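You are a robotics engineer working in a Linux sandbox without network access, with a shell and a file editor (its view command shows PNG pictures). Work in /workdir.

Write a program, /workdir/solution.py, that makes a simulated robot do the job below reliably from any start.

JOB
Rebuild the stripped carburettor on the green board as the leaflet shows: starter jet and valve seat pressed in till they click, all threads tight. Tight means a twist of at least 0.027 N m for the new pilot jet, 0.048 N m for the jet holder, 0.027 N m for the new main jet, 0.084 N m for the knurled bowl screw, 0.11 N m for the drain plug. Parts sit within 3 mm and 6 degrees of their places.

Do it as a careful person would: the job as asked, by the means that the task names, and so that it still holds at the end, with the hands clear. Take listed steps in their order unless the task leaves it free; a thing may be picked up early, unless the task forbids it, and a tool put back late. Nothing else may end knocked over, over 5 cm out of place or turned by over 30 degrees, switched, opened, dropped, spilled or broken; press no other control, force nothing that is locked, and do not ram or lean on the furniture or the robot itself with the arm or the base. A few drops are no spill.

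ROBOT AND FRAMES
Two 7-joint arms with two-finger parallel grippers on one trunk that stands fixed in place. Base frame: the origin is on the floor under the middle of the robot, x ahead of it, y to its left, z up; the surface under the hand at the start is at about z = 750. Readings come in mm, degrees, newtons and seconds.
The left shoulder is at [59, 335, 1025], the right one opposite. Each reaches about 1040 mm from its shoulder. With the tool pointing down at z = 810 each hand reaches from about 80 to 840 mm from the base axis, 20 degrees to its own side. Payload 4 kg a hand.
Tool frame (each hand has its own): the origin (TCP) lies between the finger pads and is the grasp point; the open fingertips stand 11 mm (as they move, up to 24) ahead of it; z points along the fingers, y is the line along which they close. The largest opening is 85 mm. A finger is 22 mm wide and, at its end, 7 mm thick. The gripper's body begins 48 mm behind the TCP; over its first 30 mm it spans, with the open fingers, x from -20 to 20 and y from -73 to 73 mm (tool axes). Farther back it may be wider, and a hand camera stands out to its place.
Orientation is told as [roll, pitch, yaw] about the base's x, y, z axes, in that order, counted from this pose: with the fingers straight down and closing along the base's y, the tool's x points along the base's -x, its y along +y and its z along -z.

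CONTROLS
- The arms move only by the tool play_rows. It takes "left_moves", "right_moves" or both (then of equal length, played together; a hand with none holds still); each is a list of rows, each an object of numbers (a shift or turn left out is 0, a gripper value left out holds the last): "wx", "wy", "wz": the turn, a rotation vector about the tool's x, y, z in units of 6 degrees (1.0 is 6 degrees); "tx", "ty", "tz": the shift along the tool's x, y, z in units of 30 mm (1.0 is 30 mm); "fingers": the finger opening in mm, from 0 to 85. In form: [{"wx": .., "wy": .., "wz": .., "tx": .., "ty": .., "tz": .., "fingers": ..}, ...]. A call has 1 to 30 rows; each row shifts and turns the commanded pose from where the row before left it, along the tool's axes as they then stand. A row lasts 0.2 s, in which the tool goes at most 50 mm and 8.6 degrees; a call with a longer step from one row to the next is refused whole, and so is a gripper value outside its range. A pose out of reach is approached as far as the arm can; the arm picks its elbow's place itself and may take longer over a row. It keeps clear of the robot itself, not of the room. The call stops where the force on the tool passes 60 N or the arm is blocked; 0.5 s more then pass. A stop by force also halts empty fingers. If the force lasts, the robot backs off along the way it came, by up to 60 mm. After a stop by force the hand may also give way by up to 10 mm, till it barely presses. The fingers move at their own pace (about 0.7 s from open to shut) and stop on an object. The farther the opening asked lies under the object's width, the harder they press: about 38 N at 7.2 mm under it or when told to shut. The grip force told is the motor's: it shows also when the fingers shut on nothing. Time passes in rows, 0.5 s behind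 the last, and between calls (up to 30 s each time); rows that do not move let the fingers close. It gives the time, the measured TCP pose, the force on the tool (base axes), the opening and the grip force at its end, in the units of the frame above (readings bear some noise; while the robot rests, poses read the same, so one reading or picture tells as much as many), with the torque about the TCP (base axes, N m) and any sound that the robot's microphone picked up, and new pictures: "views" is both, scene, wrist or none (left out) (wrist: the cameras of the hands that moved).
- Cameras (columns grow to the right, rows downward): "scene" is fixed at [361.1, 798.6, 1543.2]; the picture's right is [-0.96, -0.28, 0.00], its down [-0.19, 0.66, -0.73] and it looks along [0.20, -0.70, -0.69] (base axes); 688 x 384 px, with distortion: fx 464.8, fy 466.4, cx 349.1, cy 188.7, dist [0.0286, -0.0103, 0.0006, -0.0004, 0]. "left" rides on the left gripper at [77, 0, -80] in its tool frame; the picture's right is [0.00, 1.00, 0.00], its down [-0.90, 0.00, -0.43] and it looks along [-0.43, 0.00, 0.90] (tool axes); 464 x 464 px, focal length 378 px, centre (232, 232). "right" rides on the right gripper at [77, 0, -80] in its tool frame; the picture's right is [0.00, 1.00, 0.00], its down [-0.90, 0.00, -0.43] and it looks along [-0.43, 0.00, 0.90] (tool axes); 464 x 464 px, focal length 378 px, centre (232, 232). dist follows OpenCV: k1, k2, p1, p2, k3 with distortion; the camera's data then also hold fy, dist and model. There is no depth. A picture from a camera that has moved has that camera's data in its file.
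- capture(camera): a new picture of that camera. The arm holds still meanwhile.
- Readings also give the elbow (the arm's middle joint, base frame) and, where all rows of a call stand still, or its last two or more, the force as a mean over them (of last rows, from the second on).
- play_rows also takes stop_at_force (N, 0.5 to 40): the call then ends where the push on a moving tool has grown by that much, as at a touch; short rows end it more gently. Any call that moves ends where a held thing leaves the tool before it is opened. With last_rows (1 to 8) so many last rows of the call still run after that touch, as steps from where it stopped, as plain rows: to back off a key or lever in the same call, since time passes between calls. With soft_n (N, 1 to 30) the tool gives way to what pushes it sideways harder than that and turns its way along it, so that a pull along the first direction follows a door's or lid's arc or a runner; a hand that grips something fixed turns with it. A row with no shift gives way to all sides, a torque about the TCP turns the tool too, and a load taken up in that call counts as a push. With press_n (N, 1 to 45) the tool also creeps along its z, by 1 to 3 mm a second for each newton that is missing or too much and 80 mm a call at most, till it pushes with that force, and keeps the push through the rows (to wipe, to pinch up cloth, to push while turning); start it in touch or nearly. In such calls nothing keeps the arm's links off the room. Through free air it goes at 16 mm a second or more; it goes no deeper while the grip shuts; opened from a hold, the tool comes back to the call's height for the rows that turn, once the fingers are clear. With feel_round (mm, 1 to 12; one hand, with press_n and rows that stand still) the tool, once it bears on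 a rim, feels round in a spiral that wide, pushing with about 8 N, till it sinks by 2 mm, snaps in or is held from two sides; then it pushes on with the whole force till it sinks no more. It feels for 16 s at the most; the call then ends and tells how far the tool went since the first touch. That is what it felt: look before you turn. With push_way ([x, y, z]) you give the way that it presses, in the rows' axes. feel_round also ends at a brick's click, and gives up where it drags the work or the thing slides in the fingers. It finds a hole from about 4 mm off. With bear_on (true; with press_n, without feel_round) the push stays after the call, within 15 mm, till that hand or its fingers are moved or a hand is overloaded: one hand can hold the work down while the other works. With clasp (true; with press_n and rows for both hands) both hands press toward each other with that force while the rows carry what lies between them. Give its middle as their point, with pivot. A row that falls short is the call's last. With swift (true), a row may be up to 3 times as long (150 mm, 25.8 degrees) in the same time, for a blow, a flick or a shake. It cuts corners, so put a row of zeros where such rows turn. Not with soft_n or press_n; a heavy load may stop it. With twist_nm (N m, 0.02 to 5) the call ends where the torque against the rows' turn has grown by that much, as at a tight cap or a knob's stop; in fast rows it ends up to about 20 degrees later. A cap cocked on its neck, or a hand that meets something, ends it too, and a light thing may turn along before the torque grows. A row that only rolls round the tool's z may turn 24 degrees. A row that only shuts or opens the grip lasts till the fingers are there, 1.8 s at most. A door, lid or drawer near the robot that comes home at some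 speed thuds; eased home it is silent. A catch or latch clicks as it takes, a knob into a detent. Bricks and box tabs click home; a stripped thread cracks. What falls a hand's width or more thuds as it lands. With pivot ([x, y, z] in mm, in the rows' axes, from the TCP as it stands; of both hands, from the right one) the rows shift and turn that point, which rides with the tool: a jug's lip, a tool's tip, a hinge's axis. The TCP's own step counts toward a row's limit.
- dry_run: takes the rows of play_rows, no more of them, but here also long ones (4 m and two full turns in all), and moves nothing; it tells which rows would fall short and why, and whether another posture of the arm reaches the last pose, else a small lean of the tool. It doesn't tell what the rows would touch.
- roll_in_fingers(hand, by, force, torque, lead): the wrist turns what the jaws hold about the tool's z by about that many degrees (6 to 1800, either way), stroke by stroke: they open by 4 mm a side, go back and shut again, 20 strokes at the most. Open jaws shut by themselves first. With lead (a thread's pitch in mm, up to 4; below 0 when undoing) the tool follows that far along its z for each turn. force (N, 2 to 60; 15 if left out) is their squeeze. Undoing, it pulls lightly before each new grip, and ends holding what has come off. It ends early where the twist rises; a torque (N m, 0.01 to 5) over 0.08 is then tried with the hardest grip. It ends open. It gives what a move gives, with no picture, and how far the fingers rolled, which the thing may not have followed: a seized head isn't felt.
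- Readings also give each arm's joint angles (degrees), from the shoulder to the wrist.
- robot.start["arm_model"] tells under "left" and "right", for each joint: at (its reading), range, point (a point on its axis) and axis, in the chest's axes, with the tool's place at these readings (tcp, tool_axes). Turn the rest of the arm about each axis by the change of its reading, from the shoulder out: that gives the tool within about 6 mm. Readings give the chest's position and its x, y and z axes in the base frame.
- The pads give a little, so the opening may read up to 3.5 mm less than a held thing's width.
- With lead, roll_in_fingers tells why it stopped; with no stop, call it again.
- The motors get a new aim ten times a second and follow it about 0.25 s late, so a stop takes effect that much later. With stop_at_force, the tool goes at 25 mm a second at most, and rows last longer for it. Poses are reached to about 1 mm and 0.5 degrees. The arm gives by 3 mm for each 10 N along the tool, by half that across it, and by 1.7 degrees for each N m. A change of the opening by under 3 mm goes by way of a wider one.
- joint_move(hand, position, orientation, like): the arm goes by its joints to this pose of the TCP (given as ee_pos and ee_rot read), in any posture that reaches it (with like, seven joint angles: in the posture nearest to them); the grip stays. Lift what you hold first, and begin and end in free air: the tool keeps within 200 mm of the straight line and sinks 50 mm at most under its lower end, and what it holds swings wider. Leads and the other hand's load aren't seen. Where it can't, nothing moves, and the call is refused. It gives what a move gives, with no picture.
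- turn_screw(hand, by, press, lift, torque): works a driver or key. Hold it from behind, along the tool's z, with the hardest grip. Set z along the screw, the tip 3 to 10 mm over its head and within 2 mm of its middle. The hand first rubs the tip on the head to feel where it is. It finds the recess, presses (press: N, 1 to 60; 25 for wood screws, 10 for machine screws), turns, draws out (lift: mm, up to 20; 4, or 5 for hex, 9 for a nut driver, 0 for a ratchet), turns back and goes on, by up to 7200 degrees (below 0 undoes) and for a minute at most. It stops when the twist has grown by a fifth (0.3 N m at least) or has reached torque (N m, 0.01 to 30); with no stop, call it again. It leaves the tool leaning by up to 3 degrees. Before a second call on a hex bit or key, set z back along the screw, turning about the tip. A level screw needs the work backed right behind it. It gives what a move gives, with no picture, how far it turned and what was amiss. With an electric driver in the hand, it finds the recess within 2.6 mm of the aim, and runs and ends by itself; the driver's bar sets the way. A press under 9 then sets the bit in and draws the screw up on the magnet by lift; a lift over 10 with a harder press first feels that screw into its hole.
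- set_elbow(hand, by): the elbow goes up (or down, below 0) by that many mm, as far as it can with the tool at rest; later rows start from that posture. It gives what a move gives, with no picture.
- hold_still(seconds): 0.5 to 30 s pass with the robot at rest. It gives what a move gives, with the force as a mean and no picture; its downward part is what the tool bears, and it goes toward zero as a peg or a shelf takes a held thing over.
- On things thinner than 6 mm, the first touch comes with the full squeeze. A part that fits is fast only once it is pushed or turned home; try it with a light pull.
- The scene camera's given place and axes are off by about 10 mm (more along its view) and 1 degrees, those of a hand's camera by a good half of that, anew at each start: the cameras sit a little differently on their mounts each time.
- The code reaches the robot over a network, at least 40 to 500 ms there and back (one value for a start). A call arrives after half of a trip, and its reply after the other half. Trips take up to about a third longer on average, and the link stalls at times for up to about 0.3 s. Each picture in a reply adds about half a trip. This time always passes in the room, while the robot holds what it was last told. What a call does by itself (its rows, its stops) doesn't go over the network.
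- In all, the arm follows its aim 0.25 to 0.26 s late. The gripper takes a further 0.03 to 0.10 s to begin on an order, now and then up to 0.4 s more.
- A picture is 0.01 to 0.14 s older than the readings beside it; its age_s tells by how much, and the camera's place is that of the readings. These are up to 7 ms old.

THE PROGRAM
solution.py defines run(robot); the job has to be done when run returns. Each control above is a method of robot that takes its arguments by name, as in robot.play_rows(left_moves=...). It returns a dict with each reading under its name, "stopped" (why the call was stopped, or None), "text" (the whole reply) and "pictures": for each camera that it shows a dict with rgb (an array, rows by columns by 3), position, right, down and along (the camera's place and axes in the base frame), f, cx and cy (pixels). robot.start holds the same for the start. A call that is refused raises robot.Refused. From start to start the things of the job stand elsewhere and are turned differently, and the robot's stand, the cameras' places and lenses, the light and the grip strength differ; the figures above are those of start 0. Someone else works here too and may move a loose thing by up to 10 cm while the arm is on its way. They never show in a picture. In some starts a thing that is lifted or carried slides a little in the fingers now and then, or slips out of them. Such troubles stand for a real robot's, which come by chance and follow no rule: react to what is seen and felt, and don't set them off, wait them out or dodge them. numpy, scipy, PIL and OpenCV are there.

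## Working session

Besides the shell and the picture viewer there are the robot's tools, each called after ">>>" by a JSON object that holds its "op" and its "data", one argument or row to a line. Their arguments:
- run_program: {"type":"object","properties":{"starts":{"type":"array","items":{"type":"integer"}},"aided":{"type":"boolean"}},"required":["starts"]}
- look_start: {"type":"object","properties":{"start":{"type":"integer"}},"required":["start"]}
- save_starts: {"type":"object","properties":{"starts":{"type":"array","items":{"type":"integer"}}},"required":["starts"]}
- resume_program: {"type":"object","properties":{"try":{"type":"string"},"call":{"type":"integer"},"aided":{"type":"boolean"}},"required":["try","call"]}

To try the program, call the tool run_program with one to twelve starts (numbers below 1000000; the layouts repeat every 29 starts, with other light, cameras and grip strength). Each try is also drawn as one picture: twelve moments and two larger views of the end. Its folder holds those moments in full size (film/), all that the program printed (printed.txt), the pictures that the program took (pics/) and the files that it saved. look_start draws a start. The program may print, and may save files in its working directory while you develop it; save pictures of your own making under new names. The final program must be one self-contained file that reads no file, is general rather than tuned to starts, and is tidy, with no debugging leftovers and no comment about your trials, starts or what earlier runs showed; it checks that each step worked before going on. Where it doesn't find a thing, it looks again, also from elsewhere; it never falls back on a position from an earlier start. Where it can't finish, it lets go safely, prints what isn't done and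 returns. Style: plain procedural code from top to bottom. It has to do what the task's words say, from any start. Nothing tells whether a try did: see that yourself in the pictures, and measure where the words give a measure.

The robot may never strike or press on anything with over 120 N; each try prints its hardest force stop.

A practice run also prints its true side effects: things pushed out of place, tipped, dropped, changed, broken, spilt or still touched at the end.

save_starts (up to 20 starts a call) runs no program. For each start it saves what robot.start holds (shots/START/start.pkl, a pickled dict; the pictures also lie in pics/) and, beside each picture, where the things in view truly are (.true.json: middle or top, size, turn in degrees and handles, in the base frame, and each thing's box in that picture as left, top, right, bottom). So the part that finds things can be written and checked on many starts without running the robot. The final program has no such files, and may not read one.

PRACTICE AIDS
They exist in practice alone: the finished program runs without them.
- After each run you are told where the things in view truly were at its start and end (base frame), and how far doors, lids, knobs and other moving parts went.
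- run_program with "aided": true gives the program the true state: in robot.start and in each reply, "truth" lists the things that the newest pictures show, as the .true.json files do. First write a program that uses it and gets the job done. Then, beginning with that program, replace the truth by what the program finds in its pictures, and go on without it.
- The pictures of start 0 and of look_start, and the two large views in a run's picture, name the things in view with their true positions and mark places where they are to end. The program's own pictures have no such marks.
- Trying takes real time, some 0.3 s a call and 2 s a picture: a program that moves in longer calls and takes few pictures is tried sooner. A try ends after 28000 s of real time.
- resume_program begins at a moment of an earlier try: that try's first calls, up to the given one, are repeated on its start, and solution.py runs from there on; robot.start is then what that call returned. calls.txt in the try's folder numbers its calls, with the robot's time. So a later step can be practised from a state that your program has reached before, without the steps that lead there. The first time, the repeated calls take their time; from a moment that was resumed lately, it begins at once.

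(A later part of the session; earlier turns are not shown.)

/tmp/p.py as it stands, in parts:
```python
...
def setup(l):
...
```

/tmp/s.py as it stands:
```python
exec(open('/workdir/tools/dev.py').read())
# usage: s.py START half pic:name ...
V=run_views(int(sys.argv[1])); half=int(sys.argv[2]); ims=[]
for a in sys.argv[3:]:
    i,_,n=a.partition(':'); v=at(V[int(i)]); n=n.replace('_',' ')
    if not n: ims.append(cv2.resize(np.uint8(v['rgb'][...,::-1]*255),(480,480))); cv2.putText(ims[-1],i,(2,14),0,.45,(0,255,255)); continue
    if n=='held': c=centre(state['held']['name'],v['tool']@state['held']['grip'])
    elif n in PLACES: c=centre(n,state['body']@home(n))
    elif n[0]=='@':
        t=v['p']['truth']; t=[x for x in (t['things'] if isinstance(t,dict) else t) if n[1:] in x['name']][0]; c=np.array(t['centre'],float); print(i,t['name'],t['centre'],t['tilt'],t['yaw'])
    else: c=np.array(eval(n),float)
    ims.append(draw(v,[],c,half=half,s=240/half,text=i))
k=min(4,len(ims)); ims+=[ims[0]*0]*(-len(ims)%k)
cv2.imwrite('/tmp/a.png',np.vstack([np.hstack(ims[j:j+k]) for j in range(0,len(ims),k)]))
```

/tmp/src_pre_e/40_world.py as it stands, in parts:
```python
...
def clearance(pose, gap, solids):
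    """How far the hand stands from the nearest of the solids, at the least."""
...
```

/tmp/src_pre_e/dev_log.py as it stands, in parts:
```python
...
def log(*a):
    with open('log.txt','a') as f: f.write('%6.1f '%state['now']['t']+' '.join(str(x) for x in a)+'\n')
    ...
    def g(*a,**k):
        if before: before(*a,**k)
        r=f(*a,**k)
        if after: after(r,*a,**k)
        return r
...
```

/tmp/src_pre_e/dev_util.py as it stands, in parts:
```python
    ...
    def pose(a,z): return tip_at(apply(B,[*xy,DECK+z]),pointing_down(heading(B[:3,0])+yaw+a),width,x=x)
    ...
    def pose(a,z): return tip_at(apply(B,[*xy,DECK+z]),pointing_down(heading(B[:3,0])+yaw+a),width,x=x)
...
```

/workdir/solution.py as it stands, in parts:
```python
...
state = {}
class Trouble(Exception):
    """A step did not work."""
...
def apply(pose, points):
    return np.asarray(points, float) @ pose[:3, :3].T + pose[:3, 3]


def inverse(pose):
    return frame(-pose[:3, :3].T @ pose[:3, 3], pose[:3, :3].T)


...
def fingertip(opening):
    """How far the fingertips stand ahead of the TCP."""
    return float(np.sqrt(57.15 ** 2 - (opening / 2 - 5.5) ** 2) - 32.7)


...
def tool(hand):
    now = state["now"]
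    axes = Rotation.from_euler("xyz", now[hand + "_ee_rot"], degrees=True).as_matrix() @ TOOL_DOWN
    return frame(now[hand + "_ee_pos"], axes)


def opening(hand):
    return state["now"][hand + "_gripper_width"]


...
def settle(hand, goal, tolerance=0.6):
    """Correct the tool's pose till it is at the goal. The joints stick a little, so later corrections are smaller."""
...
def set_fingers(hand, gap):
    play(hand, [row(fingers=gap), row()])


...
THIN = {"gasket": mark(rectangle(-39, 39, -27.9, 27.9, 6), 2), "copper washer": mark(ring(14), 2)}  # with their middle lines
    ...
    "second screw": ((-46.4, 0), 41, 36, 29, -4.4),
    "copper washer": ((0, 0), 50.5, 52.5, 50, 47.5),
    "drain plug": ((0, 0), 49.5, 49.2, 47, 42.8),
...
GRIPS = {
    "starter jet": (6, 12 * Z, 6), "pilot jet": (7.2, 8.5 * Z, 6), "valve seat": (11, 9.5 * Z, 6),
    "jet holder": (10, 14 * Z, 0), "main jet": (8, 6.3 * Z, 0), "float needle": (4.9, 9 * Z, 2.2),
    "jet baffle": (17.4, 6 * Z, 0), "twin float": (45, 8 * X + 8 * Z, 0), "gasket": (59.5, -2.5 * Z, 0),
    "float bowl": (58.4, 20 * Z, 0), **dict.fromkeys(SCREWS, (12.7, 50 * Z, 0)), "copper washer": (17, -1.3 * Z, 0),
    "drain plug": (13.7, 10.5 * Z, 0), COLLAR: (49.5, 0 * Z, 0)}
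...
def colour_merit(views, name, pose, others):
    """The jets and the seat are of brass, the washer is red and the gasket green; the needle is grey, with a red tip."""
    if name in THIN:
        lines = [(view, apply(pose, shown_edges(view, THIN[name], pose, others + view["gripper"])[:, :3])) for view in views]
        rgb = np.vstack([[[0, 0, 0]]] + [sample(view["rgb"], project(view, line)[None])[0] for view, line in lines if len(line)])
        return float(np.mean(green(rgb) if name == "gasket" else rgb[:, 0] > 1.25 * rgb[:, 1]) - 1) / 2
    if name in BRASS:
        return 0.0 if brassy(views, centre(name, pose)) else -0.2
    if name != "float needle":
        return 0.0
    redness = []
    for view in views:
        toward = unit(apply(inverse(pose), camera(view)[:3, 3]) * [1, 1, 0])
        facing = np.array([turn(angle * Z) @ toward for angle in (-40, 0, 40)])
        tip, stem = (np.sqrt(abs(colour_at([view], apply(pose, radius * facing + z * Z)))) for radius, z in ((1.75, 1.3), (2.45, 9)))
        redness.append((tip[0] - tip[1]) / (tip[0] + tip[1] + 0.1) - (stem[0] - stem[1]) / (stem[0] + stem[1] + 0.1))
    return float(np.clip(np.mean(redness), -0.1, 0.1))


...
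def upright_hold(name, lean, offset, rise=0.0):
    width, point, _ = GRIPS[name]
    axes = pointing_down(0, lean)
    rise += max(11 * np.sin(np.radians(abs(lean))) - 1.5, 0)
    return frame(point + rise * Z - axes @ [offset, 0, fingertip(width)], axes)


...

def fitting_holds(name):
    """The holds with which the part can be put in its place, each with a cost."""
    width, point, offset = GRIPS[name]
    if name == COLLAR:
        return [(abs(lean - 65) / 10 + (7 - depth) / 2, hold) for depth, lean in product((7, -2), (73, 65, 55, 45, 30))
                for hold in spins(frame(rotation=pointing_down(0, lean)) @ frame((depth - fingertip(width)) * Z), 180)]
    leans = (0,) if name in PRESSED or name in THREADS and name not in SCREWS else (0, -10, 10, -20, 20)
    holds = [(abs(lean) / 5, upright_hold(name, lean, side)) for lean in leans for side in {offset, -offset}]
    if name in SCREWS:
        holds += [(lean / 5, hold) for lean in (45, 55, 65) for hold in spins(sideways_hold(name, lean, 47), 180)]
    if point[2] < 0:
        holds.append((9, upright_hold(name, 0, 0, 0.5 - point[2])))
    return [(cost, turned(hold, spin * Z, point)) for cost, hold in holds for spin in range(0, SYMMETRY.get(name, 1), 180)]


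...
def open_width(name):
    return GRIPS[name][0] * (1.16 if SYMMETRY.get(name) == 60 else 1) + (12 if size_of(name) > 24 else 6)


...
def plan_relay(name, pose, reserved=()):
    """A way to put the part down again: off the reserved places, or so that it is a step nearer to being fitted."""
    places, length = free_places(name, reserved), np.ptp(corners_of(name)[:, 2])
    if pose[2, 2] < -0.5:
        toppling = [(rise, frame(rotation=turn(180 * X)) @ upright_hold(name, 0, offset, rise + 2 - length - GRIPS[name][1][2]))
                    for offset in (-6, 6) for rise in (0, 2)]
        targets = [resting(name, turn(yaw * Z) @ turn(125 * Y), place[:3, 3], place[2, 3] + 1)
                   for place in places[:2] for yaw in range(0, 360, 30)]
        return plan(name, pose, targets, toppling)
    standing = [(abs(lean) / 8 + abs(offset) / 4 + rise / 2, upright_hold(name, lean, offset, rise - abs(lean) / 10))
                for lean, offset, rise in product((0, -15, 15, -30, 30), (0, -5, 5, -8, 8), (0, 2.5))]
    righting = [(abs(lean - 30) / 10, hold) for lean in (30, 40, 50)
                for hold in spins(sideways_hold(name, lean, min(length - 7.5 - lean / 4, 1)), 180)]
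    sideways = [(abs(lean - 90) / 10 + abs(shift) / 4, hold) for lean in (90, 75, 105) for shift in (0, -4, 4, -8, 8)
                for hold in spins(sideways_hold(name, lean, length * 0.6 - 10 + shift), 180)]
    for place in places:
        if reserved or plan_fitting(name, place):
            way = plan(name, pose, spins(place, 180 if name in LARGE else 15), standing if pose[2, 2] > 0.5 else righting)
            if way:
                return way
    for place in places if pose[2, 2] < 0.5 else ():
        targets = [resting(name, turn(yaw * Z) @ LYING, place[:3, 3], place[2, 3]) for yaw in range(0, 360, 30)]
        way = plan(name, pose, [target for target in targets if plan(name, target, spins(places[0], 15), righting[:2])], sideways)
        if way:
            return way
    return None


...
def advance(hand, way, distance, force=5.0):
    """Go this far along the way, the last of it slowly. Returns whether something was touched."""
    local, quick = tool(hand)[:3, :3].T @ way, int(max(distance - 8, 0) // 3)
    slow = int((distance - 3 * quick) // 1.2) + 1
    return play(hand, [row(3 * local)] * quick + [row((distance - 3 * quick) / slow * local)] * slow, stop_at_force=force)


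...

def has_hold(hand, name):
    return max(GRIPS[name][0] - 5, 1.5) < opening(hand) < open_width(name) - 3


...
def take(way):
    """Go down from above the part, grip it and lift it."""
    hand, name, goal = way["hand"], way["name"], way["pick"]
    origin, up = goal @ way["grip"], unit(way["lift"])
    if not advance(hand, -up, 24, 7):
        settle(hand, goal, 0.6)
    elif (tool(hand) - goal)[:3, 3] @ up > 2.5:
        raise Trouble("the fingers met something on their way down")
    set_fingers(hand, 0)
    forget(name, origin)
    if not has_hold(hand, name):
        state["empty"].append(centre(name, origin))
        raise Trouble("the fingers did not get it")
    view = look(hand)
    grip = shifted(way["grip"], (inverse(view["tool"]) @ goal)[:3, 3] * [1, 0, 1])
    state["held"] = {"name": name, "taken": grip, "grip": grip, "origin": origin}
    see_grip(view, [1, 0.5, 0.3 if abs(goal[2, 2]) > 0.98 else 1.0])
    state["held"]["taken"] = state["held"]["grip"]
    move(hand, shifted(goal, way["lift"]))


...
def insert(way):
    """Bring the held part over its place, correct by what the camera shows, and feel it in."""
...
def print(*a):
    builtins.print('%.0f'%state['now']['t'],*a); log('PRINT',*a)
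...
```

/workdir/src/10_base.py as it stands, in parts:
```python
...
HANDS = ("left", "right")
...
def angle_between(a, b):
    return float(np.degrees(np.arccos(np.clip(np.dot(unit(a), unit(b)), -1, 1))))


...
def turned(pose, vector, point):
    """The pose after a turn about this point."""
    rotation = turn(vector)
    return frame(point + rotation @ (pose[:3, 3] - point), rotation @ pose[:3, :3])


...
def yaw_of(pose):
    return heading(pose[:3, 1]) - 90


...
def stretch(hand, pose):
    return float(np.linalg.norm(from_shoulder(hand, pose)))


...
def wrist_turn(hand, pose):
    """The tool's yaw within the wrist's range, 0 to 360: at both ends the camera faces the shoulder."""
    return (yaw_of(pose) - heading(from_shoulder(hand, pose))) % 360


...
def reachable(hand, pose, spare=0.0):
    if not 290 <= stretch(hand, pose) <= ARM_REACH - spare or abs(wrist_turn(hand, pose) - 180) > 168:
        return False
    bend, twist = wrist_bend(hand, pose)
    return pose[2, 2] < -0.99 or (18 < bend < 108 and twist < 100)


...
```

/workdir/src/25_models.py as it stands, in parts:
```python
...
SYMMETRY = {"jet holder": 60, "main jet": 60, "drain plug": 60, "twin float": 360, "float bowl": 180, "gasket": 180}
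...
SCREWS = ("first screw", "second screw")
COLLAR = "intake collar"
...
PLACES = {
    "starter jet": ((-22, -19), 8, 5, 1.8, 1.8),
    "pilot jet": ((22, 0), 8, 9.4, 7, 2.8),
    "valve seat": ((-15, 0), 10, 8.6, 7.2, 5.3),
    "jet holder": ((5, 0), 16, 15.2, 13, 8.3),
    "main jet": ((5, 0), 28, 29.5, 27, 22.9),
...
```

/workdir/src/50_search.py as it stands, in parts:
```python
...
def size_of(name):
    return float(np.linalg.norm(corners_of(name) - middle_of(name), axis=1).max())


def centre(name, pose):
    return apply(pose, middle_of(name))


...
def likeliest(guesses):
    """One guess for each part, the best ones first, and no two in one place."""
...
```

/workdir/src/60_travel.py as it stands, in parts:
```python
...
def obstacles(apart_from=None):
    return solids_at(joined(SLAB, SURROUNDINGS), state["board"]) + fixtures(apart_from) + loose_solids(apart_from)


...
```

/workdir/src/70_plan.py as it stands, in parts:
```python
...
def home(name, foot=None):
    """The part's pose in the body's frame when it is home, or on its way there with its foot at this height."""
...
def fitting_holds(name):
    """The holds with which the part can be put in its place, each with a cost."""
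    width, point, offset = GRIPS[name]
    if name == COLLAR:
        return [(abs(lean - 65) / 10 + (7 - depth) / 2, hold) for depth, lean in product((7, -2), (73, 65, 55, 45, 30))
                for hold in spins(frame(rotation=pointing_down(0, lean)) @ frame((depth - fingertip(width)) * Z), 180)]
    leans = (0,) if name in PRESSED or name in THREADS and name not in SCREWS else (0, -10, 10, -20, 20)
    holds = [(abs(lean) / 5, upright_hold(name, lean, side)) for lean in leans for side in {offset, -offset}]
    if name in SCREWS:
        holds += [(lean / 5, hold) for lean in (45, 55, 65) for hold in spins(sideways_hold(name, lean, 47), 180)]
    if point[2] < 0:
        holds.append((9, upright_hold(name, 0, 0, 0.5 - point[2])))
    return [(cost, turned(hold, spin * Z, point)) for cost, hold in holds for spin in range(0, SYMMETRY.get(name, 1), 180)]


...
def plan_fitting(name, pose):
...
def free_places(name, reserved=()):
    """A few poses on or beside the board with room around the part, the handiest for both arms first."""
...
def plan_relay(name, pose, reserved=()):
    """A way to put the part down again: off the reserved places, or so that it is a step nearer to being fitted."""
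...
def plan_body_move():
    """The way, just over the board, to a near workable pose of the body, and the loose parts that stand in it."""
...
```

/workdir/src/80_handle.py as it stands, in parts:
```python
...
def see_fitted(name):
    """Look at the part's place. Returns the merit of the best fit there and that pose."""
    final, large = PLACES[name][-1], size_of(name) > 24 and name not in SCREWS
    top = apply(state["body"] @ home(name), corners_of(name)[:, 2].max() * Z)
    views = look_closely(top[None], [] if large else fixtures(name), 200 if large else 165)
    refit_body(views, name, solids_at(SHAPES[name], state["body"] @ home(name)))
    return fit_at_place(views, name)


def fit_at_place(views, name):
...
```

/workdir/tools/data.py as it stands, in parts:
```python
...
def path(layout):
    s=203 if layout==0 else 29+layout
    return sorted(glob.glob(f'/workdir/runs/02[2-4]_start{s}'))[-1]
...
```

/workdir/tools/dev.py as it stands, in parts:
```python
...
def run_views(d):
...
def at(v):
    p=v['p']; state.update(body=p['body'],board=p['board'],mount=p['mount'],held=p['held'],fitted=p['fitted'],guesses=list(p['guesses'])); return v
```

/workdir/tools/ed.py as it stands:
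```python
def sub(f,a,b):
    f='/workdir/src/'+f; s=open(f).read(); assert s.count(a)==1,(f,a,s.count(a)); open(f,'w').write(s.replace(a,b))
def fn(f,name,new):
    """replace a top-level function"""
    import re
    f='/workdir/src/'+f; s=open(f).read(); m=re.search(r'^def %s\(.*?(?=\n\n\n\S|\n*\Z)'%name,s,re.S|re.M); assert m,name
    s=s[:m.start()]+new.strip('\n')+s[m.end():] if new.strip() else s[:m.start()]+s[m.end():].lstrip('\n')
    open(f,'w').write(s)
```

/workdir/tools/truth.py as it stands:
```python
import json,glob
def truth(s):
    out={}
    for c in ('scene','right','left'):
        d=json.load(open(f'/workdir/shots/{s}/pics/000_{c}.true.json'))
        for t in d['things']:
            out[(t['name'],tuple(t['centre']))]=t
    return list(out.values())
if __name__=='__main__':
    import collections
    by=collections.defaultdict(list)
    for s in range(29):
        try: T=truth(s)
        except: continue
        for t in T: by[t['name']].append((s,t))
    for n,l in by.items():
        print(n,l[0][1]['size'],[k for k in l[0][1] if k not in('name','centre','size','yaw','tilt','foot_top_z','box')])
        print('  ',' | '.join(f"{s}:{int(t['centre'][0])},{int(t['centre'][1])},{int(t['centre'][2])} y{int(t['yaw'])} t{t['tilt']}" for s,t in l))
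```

```bash
cd /workdir; export OMP_NUM_THREADS=1 OPENBLAS_NUM_THREADS=1; (python3 /tmp/q.py "range(0,29)" > /tmp/q_out.txt 2>&1 &) ; cat /tmp/p.py | head -40; cat /tmp/v.py; cat /tmp/t.py; ls runs | tail -15
```

```text
exec(open('/workdir/tools/data.py').read())
import pickle
def setup(l):
    V,S,T=calibrated(l); G,Bp=pickle.load(open(f'/tmp/F{l}.pkl','rb'))
    state['body']=Bp; state['guesses']=[]
    for n in [n for n in SIGHTING if n not in RACKED]:
        t=T[n]; c=np.array(t['centre'],float)
        R=sorted([g for g in G if g['name']==n and np.linalg.norm(centre(n,g['pose'])-c)<5],key=lambda g:-g['merit'])
        if R and t['tilt']>3: p=R[0]['pose']
        elif R and R[0]['pose'][2,2]>.99: p=R[0]['pose']
        else: p=resting(n,np.eye(3),c,762 if t['foot_top_z'][0]>756 else 750)
        state['guesses'].append(dict(name=n,pose=p,merit=1))
    for n,p in RACKED.items(): state['guesses'].append(dict(name=n,pose=state['board']@p,merit=1))
    return T
if __name__=='__main__':
  for l in eval(sys.argv[1]):
    T=setup(l); out=[]; t0=time.time()
    for n in PLACES:
        g=likeliest(state['guesses']).get(n)
        p=plan_fitting(n,g['pose']) if g else None
        out.append('%s:%s'%(n.replace('float ','').replace('jet ','')[:3],'%s%.1f'%(p['hand'][0],p['cost']) if p else '-----'))
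        state['guesses']=[x for x in state['guesses'] if x['name']!=n]; state['fitted'][n]=home(n)
    print(l,' '.join(out),'%.0fs'%(time.time()-t0),flush=True)
exec(open('/workdir/tools/dev.py').read())
# v.py half  START:first:last:[x,y,z] ...  -> one row of four best views each
half=int(sys.argv[1]); rows=[]
for a in sys.argv[2:]:
    s,i0,i1,pt=a.split(':'); V=run_views(int(s) if s.isdigit() else s); c=np.array(eval(pt),float); sc=[]
    for i in range(int(i0),min(int(i1)+1,len(V))):
        v=at(V[i])
        if showing([v],c,[]): sc.append((np.linalg.norm(camera(v)[:3,3]-c),i))
    ims=[draw(at(V[i]),[],c,half=half,s=200/half,text=str(i)) for _,i in sorted(sc)[:4]]
    rows.append(np.hstack(ims+[np.zeros((400,400,3),np.uint8)]*(4-len(ims))))
cv2.imwrite('/tmp/a.png',np.vstack(rows))
exec(open('/workdir/tools/dev.py').read())
V=run_views(int(sys.argv[1]))
for i in range(int(sys.argv[2]),int(sys.argv[3])+1):
    v=at(V[i]); t=v['p']['truth']; T=t['things'] if isinstance(t,dict) else t
    print(i,'%.0f'%v['p']['t'],'; '.join('%s %s T%s y%s'%(x['name'][-12:],x['centre'],x['tilt'],x['yaw']) for x in T if any(k in x['name'] for k in sys.argv[4:])))
027_start307
027_start312
027_start317
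028_start319
028_start320
028_start324
028_start328
028_start332
028_start333
028_start334
028_start337
028_start338
028_start340
028_start343
028_start347
```

```bash
cd /workdir; for s in 332 319 334 333 347 324 320; do W=220 ./lg $s | grep -n -i -A7 "TAKE copper" | head -40; done
```

```text
151:1531.4 TAKE copper washer right hover 0.81 cost 4.5 lean 0 u 173 grip [0. 0. 23.1] 
152-1540.2 grip #126 d [-0.4 -0. 0.] tilt 0.0 m 0.82 w 16.7 g 34 true-est [0. -0. -0.2] T1
153-1546.4 grip #127 d [-0.1 0.1 0.] tilt 0.0 m 0.83 0.61 0.33 0.36 w 16.7 g 34 true-est [0.7 -0. -0.4] T1
154-1546.4 body #127 d [0.3 0.3 -0.1] 0.3 m 0.60 0.57
155-1552.2 advance False foot [-0.1 -0.8 50.6] F [-0.5 0.4 2.1]
156-1552.2 release foot [-0.1 -0.8 50.6] [-0.5 0.4 2.1]
157-1555.7 STOP stopped in row 1 (right hand): the held thing left the tool; the commanded pose is now the measured one
158-1555.7 PRINT Trouble with the copper washer: stopped in row 1 (right hand): the held thing left the tool; the commanded pose is now the measured one.
159:1299.7 TAKE copper washer right hover 0.83 cost 3.6 lean 0 u 172 grip [0. 0. 23.1] 
160-1304.9 grip #136 d [-0.1 -0.1 0.] tilt 0.0 m 0.77 w 16.7 g 36 true-est [-0.2 0.4 -0.2] T1
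161-1310.7 grip #137 d [-0. 0.1 0.3] tilt 0.0 m 0.80 0.46 0.34 0.34 w 16.7 g 36 true-est [0.2 -0.3 -0.3] T0
162-1310.7 body #137 d [0.3 0.1 -0.] 0.0 m 0.60 0.59
163-1315.6 advance False foot [0.4 -0.6 49.8] F [-0.8 -0.4 3.1]
164-1315.6 release foot [0.4 -0.6 49.8] [-0.8 -0.4 3.1]
165-1321.8 body #139 d [-0.1 0. -0.2] -0.0 m 0.56 0.56
166-1321.8 seen #139 copper washer merit 0.85 miss [0.2 -0.1 0.2] tilt 0.6 yaw -2 true miss [-0.1 -0.1 1.] T0
160:1546.6 TAKE copper washer right hover 0.80 cost 4.1 lean 0 u 178 grip [0. 0. 23.1] 
161-1552.9 grip #126 d [-0.2 0. 0.1] tilt 0.0 m 0.79 w 17.0 g 40 true-est [-0.1 0.3 -0.6] T1
162-1557.9 grip #127 d [-0.1 0.1 0.2] tilt 0.0 m 0.77 0.52 0.43 0.40 w 17.0 g 39 true-est [0.5 -0.1 -1.1] T1
163-1557.9 body #127 d [0.1 -0.1 -0.1] 0.1 m 0.70 0.70
164-1564.4 advance False foot [0. 1.7 50.2] F [0.2 -0.3 2.2]
165-1565.3 grip #128 d [-0.1 0.1 0.2] tilt 0.0 m 0.83 0.60 0.44 0.48 w 17.0 g 39 true-est [-0.1 0.5 -0.5] T1
166-1565.3 body #128 d [-0.3 -0.1 -0.1] 0.0 m 0.70 0.70
167-1571.6 advance False foot [0. 0.1 50.2] F [-1.1 -0.6 4.]
195:1853.3 TAKE copper washer right hover 0.82 cost 3.6 lean 0 u 172 grip [0. 0. 23.1] 
196-1858.8 PRINT Trouble with the copper washer: the fingers did not get it.
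197-1868.3 body #241 d [-0.6 -0.1 -0.3] 0.1 m 0.52 0.51
198-1913.6 survey (260, None) 16
199-1913.6 search #257 copper washer 0.30 [683.6 241.1 751.]
200-1921.5 inspect #259 copper washer -> | true (([553., -258., 771.]), 90, -180.0)
201-1925.6 inspect #261 copper washer -> | true (([553., -258., 771.]), 90, -180.0)
202-1937.1 inspect #263 copper washer -> | true (([553., -258., 771.]), 90, -180.0)
162:1436.4 TAKE copper washer right hover 0.82 cost 4.3 lean 0 u 167 grip [0. 0. 23.1] 
163-1442.5 grip #160 d [0.7 -0. 0.2] tilt 0.0 m 0.75 w 16.7 g 38 true-est [-0.7 0.5 0.6] T0
164-1443.9 STOP stopped in row 1 (right hand): the held thing left the tool; the commanded pose is now the measured one
165-1443.9 PRINT Trouble with the copper washer: stopped in row 1 (right hand): the held thing left the tool; the commanded pose is now the measured one.
166-1452.8 body #162 d [-0.5 -0.4 -0.2] -0.1 m 0.45 0.49
167-1497.1 survey (260, None) 16
168-1497.1 search #178 copper washer 0.73 [641.3 -187.4 763.2]
169-1509.8 inspect #180 copper washer -> copper washer 0.81 [641.2 -186.7 762.8] | true (([641., -187., 763.]), 180, 86.0)
170:1518.6 TAKE copper washer right hover 0.90 cost 7.8 lean 0 u 196 grip [0. 0. 25.6] -> relay [523.2 -110.4 763.]
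171-1525.5 PRINT Trouble with the copper washer: the fingers did not get it.
172-1534.4 body #183 d [0.3 -0. -0.1] 0.0 m 0.56 0.56
173-1534.4 carry body [20. -10. 0.] 0
174-1559.6 body #185 d [-2.2 -3.2 -0.] 0.4 m 0.21 0.36
175-1559.6 carried [-3.2 2.2 -0.1] 0.4
176-1559.6 carry body [10. -10. 0.] 0
177-1577.8 body #187 d [-4.8 0. 0.] -0.7 m 0.27 0.54
--
183:1636.8 TAKE copper washer right hover 0.90 cost 17.0 lean 0 u 106 grip [0. 0. 24.9] 
184-1643.7 PRINT Trouble with the copper washer: the fingers did not get it.
185-1652.6 body #210 d [-0.6 -0. 0.3] -0.0 m 0.42 0.44
186-1659.9 inspect #212 copper washer -> | true (([644., -192., 763.]), 180, 83.0)
187-1703.0 survey (260, None) 16
188-1703.0 search #228 copper washer 0.66 [643.7 -192.1 763.4]
189-1715.3 inspect #230 copper washer -> copper washer 0.70 [643.6 -192. 762.6] | true (([644., -192., 763.]), 180, 83.0)
190:1726.7 TAKE copper washer right hover 0.86 cost 8.2 lean 0 u 226 grip [0. 0. 25.6] -> relay [522.8 -125.4 763.]
191-1733.7 PRINT Trouble with the copper washer: the fingers did not get it.
192-1744.5 body #233 d [0.2 -0.2 0.1] 0.0 m 0.54 0.54
193-1752.0 inspect #235 copper washer -> | true (([643., -192., 763.]), 180, 83.0)
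194-1795.6 survey (260, None) 16
195-1795.6 search #251 copper washer 0.52 [643.3 -191.6 763.4]
196-1808.8 inspect #253 copper washer -> copper washer 0.55 [643.3 -191.9 762.6] | true (([643., -192., 763.]), 180, 83.0)
197:1819.5 TAKE copper washer right hover 0.88 cost 8.4 lean 0 u 226 grip [0. 0. 25.6] -> relay [522.8 -125.4 763.]
198-1825.2 PRINT Trouble with the copper washer: the fingers did not get it.
199-1835.0 body #256 d [-0.3 -0. -0.3] 0.1 m 0.51 0.48
200-1842.6 PRINT Not fitted: copper washer, drain plug, intake collar.
201-1842.6 end real 3010 cpu 167 pics 256
171:1813.2 TAKE copper washer right hover 0.80 cost 3.6 lean 0 u 173 grip [0. 0. 23.1] 
172-1821.1 grip #166 d [-0.2 0.1 0.] tilt 0.0 m 0.82 w 16.7 g 44 true-est [-0.2 0.3 -0.6] T0
173-1827.0 grip #167 d [-0.1 -0. 0.] tilt 0.0 m 0.82 0.52 0.36 0.32 w 16.7 g 45 true-est [0.3 0.3 -1.] T0
174-1827.0 body #167 d [0.3 -0. 0.1] 0.0 m 0.61 0.61
175-1834.4 advance False foot [-0.1 0.2 49.7] F [-0.7 0. 2.3]
176-1834.4 release foot [-0.1 0.2 49.7] [-0.7 0. 2.3]
177-1837.2 STOP stopped in row 1 (right hand): the held thing left the tool; the commanded pose is now the measured one
178-1837.2 PRINT Trouble with the copper washer: stopped in row 1 (right hand): the held thing left the tool; the commanded pose is now the measured one.
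```

```bash
cd /workdir; cat > /tmp/e2.py <<'EOF'
import sys; sys.path.insert(0,'/workdir/tools')
from ed import sub, fn
B,M,V,W,S,T,P,H=['%s.py'%n for n in '10_base 25_models 30_vision 40_world 50_search 60_travel 70_plan 80_handle'.split()]
sub(M,'"copper washer": (17, -1.3 * Z, 0)','"copper washer": (17, -2.5 * Z, 0)')
sub(M,'"copper washer": ((0, 0), 50.5, 52.5, 50, 47.5)','"copper washer": ((0, 0), 51.5, 53.5, 50, 47.5)')
sub(P,'''    if point[2] < 0:
        holds.append((9, upright_hold(name, 0, 0, 0.5 - point[2])))
''','''    if name in THIN:
        holds += [(cost + 6, hold) for cost, hold in flat_holds(name)]
''')
sub(P,'''def fitting_holds(name):''','''def flat_holds(name):
    """Holds for a thin part that lies on the ground, with the fingertips just over that, each with a cost."""
    return [(abs(lean) / 3 + abs(offset) / 4, upright_hold(name, lean, offset, 0.5 - GRIPS[name][1][2]))
            for lean, offset in ((0, 0), (0, -7), (0, 7), (12, -8.5), (-12, 8.5))]


def fitting_holds(name):''')
sub(P,'''                for lean, offset, rise in product((0, -15, 15, -30, 30), (0, -5, 5, -8, 8), (0, 2.5))]
''','''                for lean, offset, rise in product((0, -15, 15, -30, 30), (0, -5, 5, -8, 8), (0, 2.5))]
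    standing = flat_holds(name) if name in THIN else standing
''')
fn(H,'has_hold','''def has_hold(hand, name):
    return max(GRIPS[name][0] - 5, 1.5) < opening(hand) < open_width(name) - 3 and state["now"][hand + "_grip_force"] > 2
''')
sub(H,'''    if not advance(hand, -up, 24, 7):
        settle(hand, goal, 0.6)
    elif (tool(hand) - goal)[:3, 3] @ up > 2.5:
        raise Trouble("the fingers met something on their way down")
    set_fingers(hand, 0)
''','''    width = GRIPS[name][0]
    if not advance(hand, -up, 24, 7):
        settle(hand, goal, 0.6)
    elif (tool(hand) - goal)[:3, 3] @ up > 2.5:
        raise Trouble("the fingers met something on their way down")
    if name in THIN and apply(inverse(way["grip"]), fingertip(width) * Z)[2] > 0:
        set_fingers(hand, width + 3.5)
        advance(hand, -up, 5, 2)
    set_fingers(hand, width - 3.5 if name in THIN else 0)
''')
EOF
python3 /tmp/e2.py; ./mk dev_log; cat /tmp/q_out.txt; python3 -m pyflakes solution.py 2>&1 | head
export OMP_NUM_THREADS=1 OPENBLAS_NUM_THREADS=1
python3 - <<'EOF'
exec(open('/workdir/tools/dev.py').read())
for n in THIN:
    for c,h in flat_holds(n):
        print(n,round(c,1),apply(h,[(x,0,fingertip(GRIPS[n][0])) for x in(-11,0,11)])[:,[0,2]].ravel())
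EOF
```

```text
0  3s
1 val:l7.9 nee:[L10 30>30]r6.2 9s
2 move [-20. -50.] 0 (1s) 5s
3 clear float bowl[R3 0>0] move [-30. -10.] 0 (6s) 9s
4 clear valve seat[R2 0>0] move [-70. -20.] -60 (4s) 7s
5 move [-80. -80.] 60 (2s) nee:r11.0 twi:l8.3 6s
6 nee:l11.6 3s
7 move [-60. -20.] 0 (0s) 4s
8 move [-40.  10.] 0 (0s) mai:[L5 0>0]r2.9 5s
9 move [-30.  30.] 30 (1s) pil:[R7 58>30]r3.0 val:l7.4 mai:[L6 2>55][L8 60>30]r3.0 nee:l7.8 6s
python3.13: No module named pyflakes
gasket 0.0 [ 11.    0.5   0.    0.5 -11.    0.5]
gasket 1.8 [  4.    0.5  -7.    0.5 -18.    0.5]
gasket 1.8 [18.   0.5  7.   0.5 -4.   0.5]
gasket 6.1 [  2.45   0.77  -8.31   3.05 -19.07   5.34]
gasket 6.1 [19.07  5.34  8.31  3.05 -2.45  0.77]
copper washer 0.0 [ 11.    0.5   0.    0.5 -11.    0.5]
copper washer 1.8 [  4.    0.5  -7.    0.5 -18.    0.5]
copper washer 1.8 [18.   0.5  7.   0.5 -4.   0.5]
copper washer 6.1 [  2.45   0.77  -8.31   3.05 -19.07   5.34]
copper washer 6.1 [19.07  5.34  8.31  3.05 -2.45  0.77]
```

```bash
cd /workdir; export OMP_NUM_THREADS=1 OPENBLAS_NUM_THREADS=1
python3 - <<'EOF'
import sys; sys.path.insert(0,'/workdir/tools')
from ed import sub
sub('80_handle.py','set_fingers(hand, width + 3.5)','set_fingers(hand, width + 6)')
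EOF
./mk dev_log; cat /tmp/q_out.txt
cat > tools/names.py <<'EOF'
import symtable,builtins,sys,re,ast
src=open(sys.argv[1]).read(); top=symtable.symtable(src,'s','exec')
defined={s.get_name() for s in top.get_symbols() if s.is_assigned() or s.is_imported() or s.is_namespace()}|set(dir(builtins))
used=set()
def walk(t):
    for s in t.get_symbols():
        if s.is_referenced() and (t is top or s.is_global()):
            used.add(s.get_name())
            if s.get_name() not in defined: print('UNDEFINED',t.get_name(),s.get_name())
        if t is not top and t.get_type()=='function' and s.is_local() and not s.is_referenced() and not s.get_name().startswith(('_','.')) and not any(s.get_name() in c.get_frees() for c in t.get_children() if hasattr(c,'get_frees')): print('unused local',t.get_name(),s.get_name())
    for c in t.get_children(): walk(c)
walk(top)
print('unused globals',sorted(defined-used-set(dir(builtins))))
EOF
cat src/[0-9]*.py > /tmp/plain.py; python3 tools/names.py /tmp/plain.py; cat tools/data.py | head -40
```

```text
0  3s
1 val:l7.9 nee:[L10 30>30]r6.2 9s
2 move [-20. -50.] 0 (1s) 5s
3 clear float bowl[R3 0>0] move [-30. -10.] 0 (6s) 9s
4 clear valve seat[R2 0>0] move [-70. -20.] -60 (4s) 7s
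5 move [-80. -80.] 60 (2s) nee:r11.0 twi:l8.3 6s
6 nee:l11.6 3s
7 move [-60. -20.] 0 (0s) 4s
8 move [-40.  10.] 0 (0s) mai:[L5 0>0]r2.9 5s
9 move [-30.  30.] 30 (1s) pil:[R7 58>30]r3.0 val:l7.4 mai:[L6 2>55][L8 60>30]r3.0 nee:l7.8 6s
10 move [-50. -20.] 0 (0s) dra:[R6 0>0]l2.5 5s
11 clear main jet[L3 0>0] move [-30. -10.] 0 (2s) pil:[L5 15>15]l3.9 6s
12  4s
13 clear drain plug[L2 0>0] move [-50. -20.] 0 (3s) pil:[L8 61>30]r3.0 val:[L2 0>0]r6.3 mai:[L5 0>0]r3.2 nee:l8.6 10s
14 move [0. 0.] -45 (0s) sta:[L5 0>0]l3.2 nee:r13.5 twi:[L3 22>0]r2.6 6s
15 move [-40. -10.] 0 (0s) pil:[L5 15>15]r3.1 hol:[L2 0>0]r2.4 mai:[L3 0>0]r2.9 nee:l11.2 twi:----- 5s
16 move [ 0. 20.] -15 (0s) 4s
17 clear float bowl[R3 0>0] move [ 10. -80.] -30 (2s) nee:l7.6 gas:r8.6 6s
18 move [0. 0.] -15 (0s) hol:[L9 9>15][R8 50>40]l2.4 7s
19 pil:[L10 62>30]r2.8 mai:[L6 15>15]l2.8 nee:l7.9 7s
20 nee:r8.4 4s
21 move [-10.   0.] -60 (1s) nee:r8.8 5s
22 clear float bowl[R3 0>0] move [-140.  -30.] 0 (2s) mai:[R9 15>15]r3.4 dra:[L5 15>15]l2.5 9s
23 move [-20.  10.] 15 (0s) val:l7.4 4s
24 move [0. 0.] 30 (0s) val:[R8 11>15][R8 60>30]r6.2 9s
25 move [0. 0.] -15 (0s) 3s
26 move [-70. -10.] -90 (1s) val:l7.0 5s
27 nee:r10.3 3s
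28 val:[L7 54>30]l6.4 5s
unused local move fingers
unused local begin chest
unused local mark normal
unused local mark spacing
unused local rounded_box low
unused local rounded_box high
unused local rounded_box eighth
unused local rounded_box normals
unused local finger_blocks tip
unused local finger_blocks half
unused local sights moved
unused local finger_sights view
unused local finger_sights mount
unused local finger_sights gap
unused local sights pose
unused local sights mounts
unused local peaks level
unused local ways_to_rest edge_way
unused local showing others
unused local colour_at points
unused local colour_merit others
unused local colour_merit toward
unused local recognise radius
unused local recognise step
unused local recognise blur
unused local search around
unused local search sure
unused local search near
unused local body_from_survey shape
unused local body_from_survey near
unused local assembly apart_from
unused local loose_solids apart_from
unused local survey inset
unused local survey yaw
unused local look_closely distance
unused local look_closely solids
unused local look_closely azimuth
unused local look_closely present
unused local look_closely farther
unused local look_closely lean
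unused local forget name
unused local forget pose
unused local inspect toppled
unused local spins pose
unused local flat_holds name
unused local fitting_holds width
unused local fitting_holds point
unused local fitting_holds offset
unused local best_poses way
unused local plan hold
unused local plan_relay length
unused local plan_body_move left
unused local plan_body_move spin
unused local carry_body hold
unused local press_on top
unused local press_on solids
unused local see_fitted final
unused local fit_at_place final
unused globals ['rounded_box', 'run']
exec(open('/workdir/tools/dev.py').read())
NAMES={'stripped carburettor body':'body','twin float':'twin float','jet baffle':'jet baffle','washed float bowl':'float bowl','new pilot jet':'pilot jet','starter jet':'starter jet','float valve seat':'valve seat','jet holder':'jet holder','new main jet':'main jet','drain plug':'drain plug','float needle':'float needle','bowl gasket':'gasket','copper washer':'copper washer','intake collar':'intake collar'}
def path(layout):
    s=203 if layout==0 else 29+layout
    return sorted(glob.glob(f'/workdir/runs/02[2-4]_start{s}'))[-1]
def data(layout):
    d=pickle.load(open(path(layout)+'/data.pkl','rb'))
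    class R: start=d['start']
    begin(R); state['mount']=d['mount']
    for p in d['pics']: p['rgb']=cv2.imdecode(p['png'],1)
    for p in d['pics']: make_view(dict(p,rgb=p['rgb'][:2,:2]),p['hand'],p['tool'],p['w'])
    V=[dict(make_view(p,p['hand'],p['tool'],p['w']),name=p['name']) for p in d['pics']]
    T={NAMES.get(k,k):t for k,t in d['truth'].items() if k!='float bowl'}
    B=true_board(T)
    return V,T,B
def true_board(T):
    b=T['gasket']; R=turn((b['yaw']+90)*Z); return frame(np.r_[b['centre'][:2],762]-R@[65,-140,0],R)
def ortho(view,B,xr,yr,z,s=2,grid=20):
    ys=np.arange(yr[1],yr[0],-1/s); xs=np.arange(xr[1],xr[0],-1/s)
    P=np.stack(np.broadcast_arrays(xs[:,None],ys[None,:],z),-1).astype(float)
    im=(np.clip(sample(view['rgb'],project(view,apply(B,P))),0,1)[...,::-1]*255).astype(np.uint8).copy()
    if grid:
        ov=im.copy()
        for x in range(int(np.ceil(xr[0]/grid))*grid,int(xr[1]),grid):
            v=int(round((xr[1]-x)*s)); cv2.line(ov,(0,v),(im.shape[1],v),(0,255,255),1); cv2.putText(im,str(x),(2,v-2),0,.35,(0,0,255))
        for y in range(int(np.ceil(yr[0]/grid))*grid,int(yr[1]),grid):
            u=int(round((yr[1]-y)*s)); cv2.line(ov,(u,0),(u,im.shape[0]),(0,255,255),1); cv2.putText(im,str(y),(u+2,12),0,.35,(0,0,255))
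        im=cv2.addWeighted(im,.8,ov,.2,0)
    return im
def calibrated(l):
    V,T,B=data(l); S=[v for v in V if v['name']=='survey']
    state['finger views']=[V[i+k] for i,v in enumerate(V) if v['name']=='cal' for k in(-1,0)]
    state['calibration']={'left':state['finger views'][:2],'right':state['finger views'][2:]}
    f=f'/tmp/cal{l}.pkl'
    if not os.path.exists(f):
        for k,h in enumerate(HANDS): state['mount'][h]=mount_from_fingers(state['finger views'][2*k:2*k+2])[0]
        pickle.dump((fit_board(S,board_from_colour(S))[0],state['mount']),open(f,'wb'))
    state['board'],state['mount']=pickle.load(open(f,'rb'))
    return V,S,T
def middle(name):
```

```bash
cd /workdir; export OMP_NUM_THREADS=1 OPENBLAS_NUM_THREADS=1
python3 - <<'EOF'
import sys; sys.path.insert(0,'/workdir/tools')
from ed import sub
sub('80_handle.py','''    final, large = PLACES[name][-1], size_of(name) > 24 and name not in SCREWS
    top = ''','''    large = size_of(name) > 24 and name not in SCREWS
    top = ''')
EOF
for s in 333 320; do W=200 ./lg $s | grep -i -B3 -A3 "no way" | head -30; done
cat > /tmp/l15.py <<'EOF'
exec(open('/tmp/p.py').read().split("if __name__")[0])
T=setup(15); print(T['twin float']); 
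way,bl=plan_body_move(); state['body']=way[-1]
for n in list(PLACES)[:7]:
    state['guesses']=[x for x in state['guesses'] if x['name']!=n]; state['fitted'][n]=home(n)
n='twin float'; pose=likeliest(state['guesses'])[n]['pose']; print(pose, state['body'][:3,3],yaw_of(state['body']), apply(inverse(state['board']),pose[:3,3]))
solids=obstacles(n)
for c,h in fitting_holds(n):
    p=pose@h; t=state['body']@home(n,9)@h
    print(c,[(hd,reachable(hd,p),round(wrist_turn(hd,p)),round(stretch(hd,p)),'|',reachable(hd,t),round(wrist_turn(hd,t)),round(stretch(hd,t))) for hd in HANDS],round(clearance(p,57,solids),1),round(clearance(t,49,solids),1))
print([ (p[:3,3],bool(plan_fitting(n,p))) for p in free_places(n)])
EOF
python3 /tmp/l15.py; W=200 ./lg 334 | grep -i -A4 "TAKE twin"
```

```text
 945.5 survey (260, None) 16
 945.5 search #110 float needle 0.34 [396.3 -23.6 751.9] T84
 963.0 inspect #112 float needle -> float needle 0.47 [397.1 -23.2 751.5] T91 | true (([397., -23., 752.]), 90, -147.0)
 963.0 PRINT Trouble with the float needle: there is no way to get at the float needle.
 989.2 body #114 d [-0.1 -0.2 -0.2] 0.0 m 0.65 0.65
 996.0 inspect #116 float needle -> float needle 0.35 [398.2 -22.4 752.1] T88 | true (([397., -23., 752.]), 90, -147.0)
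 996.0 PRINT Trouble with the float needle: there is no way to get at the float needle.
1021.5 body #118 d [-0.1 0.2 -0.1] 0.1 m 0.64 0.64
1026.6 inspect #120 float needle -> float needle 0.50 [397. -23.3 752.2] T92 | true (([397., -23., 752.]), 90, -147.0)
1043.2 TAKE float needle left hover 0.57 cost 10.2 lean 2 u 170 grip [-2.6 0. 22.9] -> relay [442.1 24.1 765.5]
1051.0 inspect #93 float needle -> | true (([461., -137., 758.]), 21, 79.0)
1066.1 inspect #95 float needle -> | true (([461., -137., 758.]), 21, 79.0)
1073.8 inspect #97 float needle -> | true (([461., -137., 758.]), 21, 79.0)
1073.8 PRINT Trouble with the float needle: there is no way to get at the float needle.
1114.0 body #99 d [-0.4 -0. -0.1] 0.0 m 0.66 0.67
1121.9 inspect #101 float needle -> float needle 0.50 [461.4 -137.5 757.1] T17 | true (([461., -137., 758.]), 21, 79.0)
1121.9 PRINT Trouble with the float needle: there is no way to get at the float needle.
1162.9 body #103 d [0.7 0.2 -0.1] -0.1 m 0.66 0.66
1169.9 inspect #105 float needle -> float needle 0.55 [461.5 -137.6 757.2] T18 | true (([461., -137., 758.]), 21, 79.0)
1169.9 PRINT Trouble with the float needle: there is no way to get at the float needle.
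1210.5 body #107 d [-0.1 -0.2 -0.1] 0.1 m 0.66 0.66
1219.1 inspect #109 float needle -> float needle 0.53 [461.3 -137.8 757.4] T17 | true (([461., -137., 758.]), 21, 79.0)
1234.6 TAKE float needle left hover 0.60 cost 15.2 lean 13 u 55 grip [-3. 0. 33.] -> relay [485.1 20.1 763.]
{'name': 'twin float', 'centre': [682.0, 259.0, 762.0], 'size': [62.0, 45.0, 24.0], 'yaw': -15.0, 'tilt': 0, 'foot_top_z': [750.0, 774.0]}
[[  0.97   0.26  -0.   682.22]
 [ -0.26   0.97   0.   258.96]
 [  0.    -0.     1.   749.95]
 [  0.     0.     0.     1.  ]] [ 675.  -100.5  762. ] -89.99999999999999 [ -7.97 348.66 -12.05]
0.0 [('left', False, 352, 639, '|', False, 306, 781), ('right', False, 302, 867, '|', np.True_, 250, 683)] 6.8 12.7
0.0 [('left', np.True_, 172, 639, '|', False, 126, 781), ('right', False, 122, 867, '|', np.True_, 70, 683)] 6.8 12.7
2.0 [('left', False, 351, 582, '|', False, 302, 749), ('right', False, 298, 838, '|', True, 245, 703)] 7.2 11.2
2.0 [('left', True, 173, 695, '|', False, 129, 814), ('right', False, 125, 899, '|', True, 75, 665)] 6.2 11.2
2.0 [('left', False, 353, 695, '|', False, 309, 814), ('right', False, 305, 899, '|', True, 255, 665)] 6.2 11.2
2.0 [('left', True, 171, 582, '|', False, 122, 749), ('right', False, 118, 838, '|', True, 65, 703)] 7.2 11.2
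4.0 [('left', False, 350, 526, '|', True, 298, 719), ('right', False, 295, 813, '|', False, 241, 724)] 7.7 11.1
4.0 [('left', False, 173, 749, '|', False, 132, 847), ('right', False, 128, 931, '|', True, 79, 649)] 5.7 11.1
4.0 [('left', False, 353, 749, '|', False, 312, 847), ('right', False, 308, 931, '|', True, 259, 649)] 5.7 11.1
4.0 [('left', True, 170, 526, '|', True, 118, 719), ('right', False, 115, 813, '|', False, 61, 724)] 7.7 11.1
[(array([705.31,  45.31, 763.  ]), True), (array([750.31,  45.34, 763.  ]), False), (array([585.18, 255.24, 751.  ]), False), (array([630.18, 255.27, 751.  ]), False), (array([780.29,  75.35, 763.  ]), False), (array([780.26, 120.35, 763.  ]), False), (array([675.18, 255.29, 751.  ]), False), (array([780.33,  15.35, 763.  ]), False)]
1082.4 TAKE twin float left hover 0.55 cost 10.6 lean 20 u 170 grip [4. 0. 34.2] 
1090.8 grip #88 d [1.2 0. -0.1] tilt 0.6 m 0.54 w 44.4 g 38 true-est [-0.4 0.4 0.8] T0
1097.3 grip #89 d [0.1 -0. 0.1] tilt 0.2 m 0.55 0.51 0.48 0.37 w 44.4 g 39 true-est [-0.4 0.5 0.8] T0
1097.3 body #89 d [0.3 0.9 -0.] -0.0 m 0.58 0.60
1105.0 HEARD pop
```

```bash
cd /workdir; export OMP_NUM_THREADS=1 OPENBLAS_NUM_THREADS=1
python3 - <<'EOF'
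import sys; sys.path.insert(0,'/workdir/tools')
from ed import sub
P='70_plan.py'
sub(P,'''    return [(cost, turned(hold, spin * Z, point)) for cost, hold in holds for spin in range(0, SYMMETRY.get(name, 1), 180)]
''','''    return both_ways(name, holds)
''')
sub(P,'''    width, point, offset = GRIPS[name]
    if name == COLLAR:''','''    width, _, offset = GRIPS[name]
    if name == COLLAR:''')
sub(P,'''def fitting_holds(name):''','''def both_ways(name, holds):
    """These holds and, if the part looks different when turned half round, the same ones from its other side."""
    return [(cost, turned(hold, spin * Z, GRIPS[name][1])) for cost, hold in holds for spin in range(0, SYMMETRY.get(name, 1), 180)]


def fitting_holds(name):''')
sub(P,'standing = flat_holds(name) if name in THIN else standing','standing = flat_holds(name) if name in THIN else both_ways(name, standing)')
EOF
python3 /tmp/q.py "[15]"
cat > /tmp/n.py <<'EOF'
exec(open('/workdir/tools/dev.py').read())
for s,ii in ((333,(113,117,121)),(320,(98,102,106,110))):
    V=run_views(s)
    for i in ii:
        v=at(V[i]); n='float needle'; g=likeliest(state['guesses']).get(n)
        if not g: print(s,i,None); continue
        t0=time.time(); w=plan_fitting(n,g['pose']) or plan_relay(n,g['pose'])
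        print(s,i,centre(n,g['pose']),g['pose'][:3,2],apply(inverse(state['board']),g['pose'][:3,3]),w and (w['hand'],round(w['cost'],1),w['grip'][:3,3],round(angle_between(w['pick'][:3,2],-Z)),w['target'][:3,3]),'%.0fs'%(time.time()-t0))
EOF
python3 /tmp/n.py
```

```text
15 move [-40. -10.] 0 (0s) pil:[L5 15>15]r3.1 hol:[L2 0>0]r2.4 mai:[L3 0>0]r2.9 nee:l11.2 twi:[L4 0>0]r5.9 5s
333 113 [397.06 -23.21 751.52] [ 0.57 -0.82 -0.01] [-147.68   23.25  -10.39] None 16s
333 117 [398.16 -22.36 752.11] [ 0.64 -0.77  0.03] [-147.14   23.67  -10.14] None 18s
333 121 [396.97 -23.33 752.25] [ 0.55 -0.83 -0.03] [-147.62   23.22   -9.54] ('right', 10.9, array([ 6.37,  0.  , 24.11]), 13, array([442.13,  24.1 , 765.45])) 11s
320 98 [ 462.93 -133.35  757.11] [ 0.35 -0.    0.94] [-130.21  -93.41  -12.37] None 35s
320 102 [ 461.4  -137.53  757.1 ] [ 0.29 -0.01  0.96] [-131.21  -97.54  -12.57] None 35s
320 106 [ 461.5  -137.64  757.24] [ 0.31 -0.02  0.95] [-131.28  -97.59  -12.37] None 35s
320 110 [ 461.27 -137.77  757.44] [ 0.3  -0.02  0.95] [-131.42  -97.68  -12.19] ('left', 15.7, array([-3.  ,  0.  , 33.03]), 13, array([485.12,  20.1 , 763.  ])) 5s
```

```bash
cd /workdir; export OMP_NUM_THREADS=1 OPENBLAS_NUM_THREADS=1
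python3 - <<'EOF'
import sys; sys.path.insert(0,'/workdir/tools')
from ed import sub
P='70_plan.py'
sub(P,'product((0, -15, 15, -30, 30), (0, -5, 5, -8, 8), (0, 2.5))','product((0, -15, 15, -30, 30, -45, 45), (0, -5, 5, -8, 8, -9.5, 9.5), (0, 2.5))')
EOF
sed -i 's/for s,ii in .*/for s,ii in ((320,(98,102,106,110)),):/' /tmp/n.py; python3 /tmp/n.py &
cat > /tmp/o1.py <<'EOF'
exec(open('/workdir/tools/dev.py').read())
import re
# merits of fit_at_place where the part is absent (views taken for the previous part) and present
for s in (332,334,343):
    V=run_views(s); L=open(sorted(glob.glob(f'/workdir/runs/*_start{s}'))[-1]+'/log.txt').read()
    seen=[(int(a),b) for a,b in re.findall(r'seen #(\d+) (.*?) merit',L)]
    names=list(PLACES); out=[]
    for i,n in seen:
        vs=[V[i-1],at(V[i])]; vs[0]=dict(vs[0]); state['fitted']=dict(state['fitted'])
        m1=fit_at_place(vs,n)[0]; state['fitted'][n]=home(n); k=names.index(n)+1
        m0=fit_at_place(vs,names[k])[0] if k<len(names) else 0
        out.append('%s %.2f (next absent %.2f)'%(n[:9],m1,m0))
    print(s,'; '.join(out),flush=True)
EOF
python3 /tmp/o1.py; wait
```

```text
332 starter j 0.68 (next absent 0.09); pilot jet 0.69 (next absent 0.01); valve sea 0.72 (next absent 0.01); jet holde 0.74 (next absent 0.29); main jet 0.64 (next absent 0.20); float nee 0.58 (next absent 0.24); jet baffl 0.78 (next absent 0.18); twin floa 0.58 (next absent -0.00); gasket 0.70 (next absent 0.14); float bow 0.66 (next absent 0.15); first scr 0.70 (next absent 0.19); second sc 0.73 (next absent 0.04); copper wa 0.79 (next absent 0.40); drain plu 0.61 (next absent 0.41); intake co 0.73 (next absent 0.00)
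334 starter j 0.66 (next absent 0.23); pilot jet 0.65 (next absent 0.13); valve sea 0.80 (next absent 0.02); jet holde 0.76 (next absent 0.32); main jet 0.58 (next absent 0.30); float nee 0.55 (next absent 0.25); jet baffl 0.68 (next absent 0.27); twin floa 0.62 (next absent 0.03); gasket 0.67 (next absent 0.21); float bow 0.66 (next absent 0.28); first scr 0.72 (next absent 0.19); second sc 0.70 (next absent 0.10); copper wa 0.81 (next absent 0.39); drain plu 0.57 (next absent 0.62); intake co 0.69 (next absent 0.00)
343 starter j 0.65 (next absent 0.06); pilot jet 0.69 (next absent 0.12)
320 98 [ 462.93 -133.35  757.11] [ 0.35 -0.    0.94] [-130.21  -93.41  -12.37] None 57s
320 102 [ 461.4  -137.53  757.1 ] [ 0.29 -0.01  0.96] [-131.21  -97.54  -12.57] ('left', 10.7, array([-7.21,  0.  , 32.91]), 2, array([485.12,  20.1 , 763.  ])) 8s
320 106 [ 461.5  -137.64  757.24] [ 0.31 -0.02  0.95] [-131.28  -97.59  -12.37] ('left', 14.3, array([-4.5 ,  0.  , 33.03]), 12, array([485.12,  20.1 , 763.25])) 8s
320 110 [ 461.27 -137.77  757.44] [ 0.3  -0.02  0.95] [-131.42  -97.68  -12.19] ('left', 11.2, array([-7.21,  0.  , 32.91]), 2, array([485.12,  20.1 , 763.  ])) 8s
```

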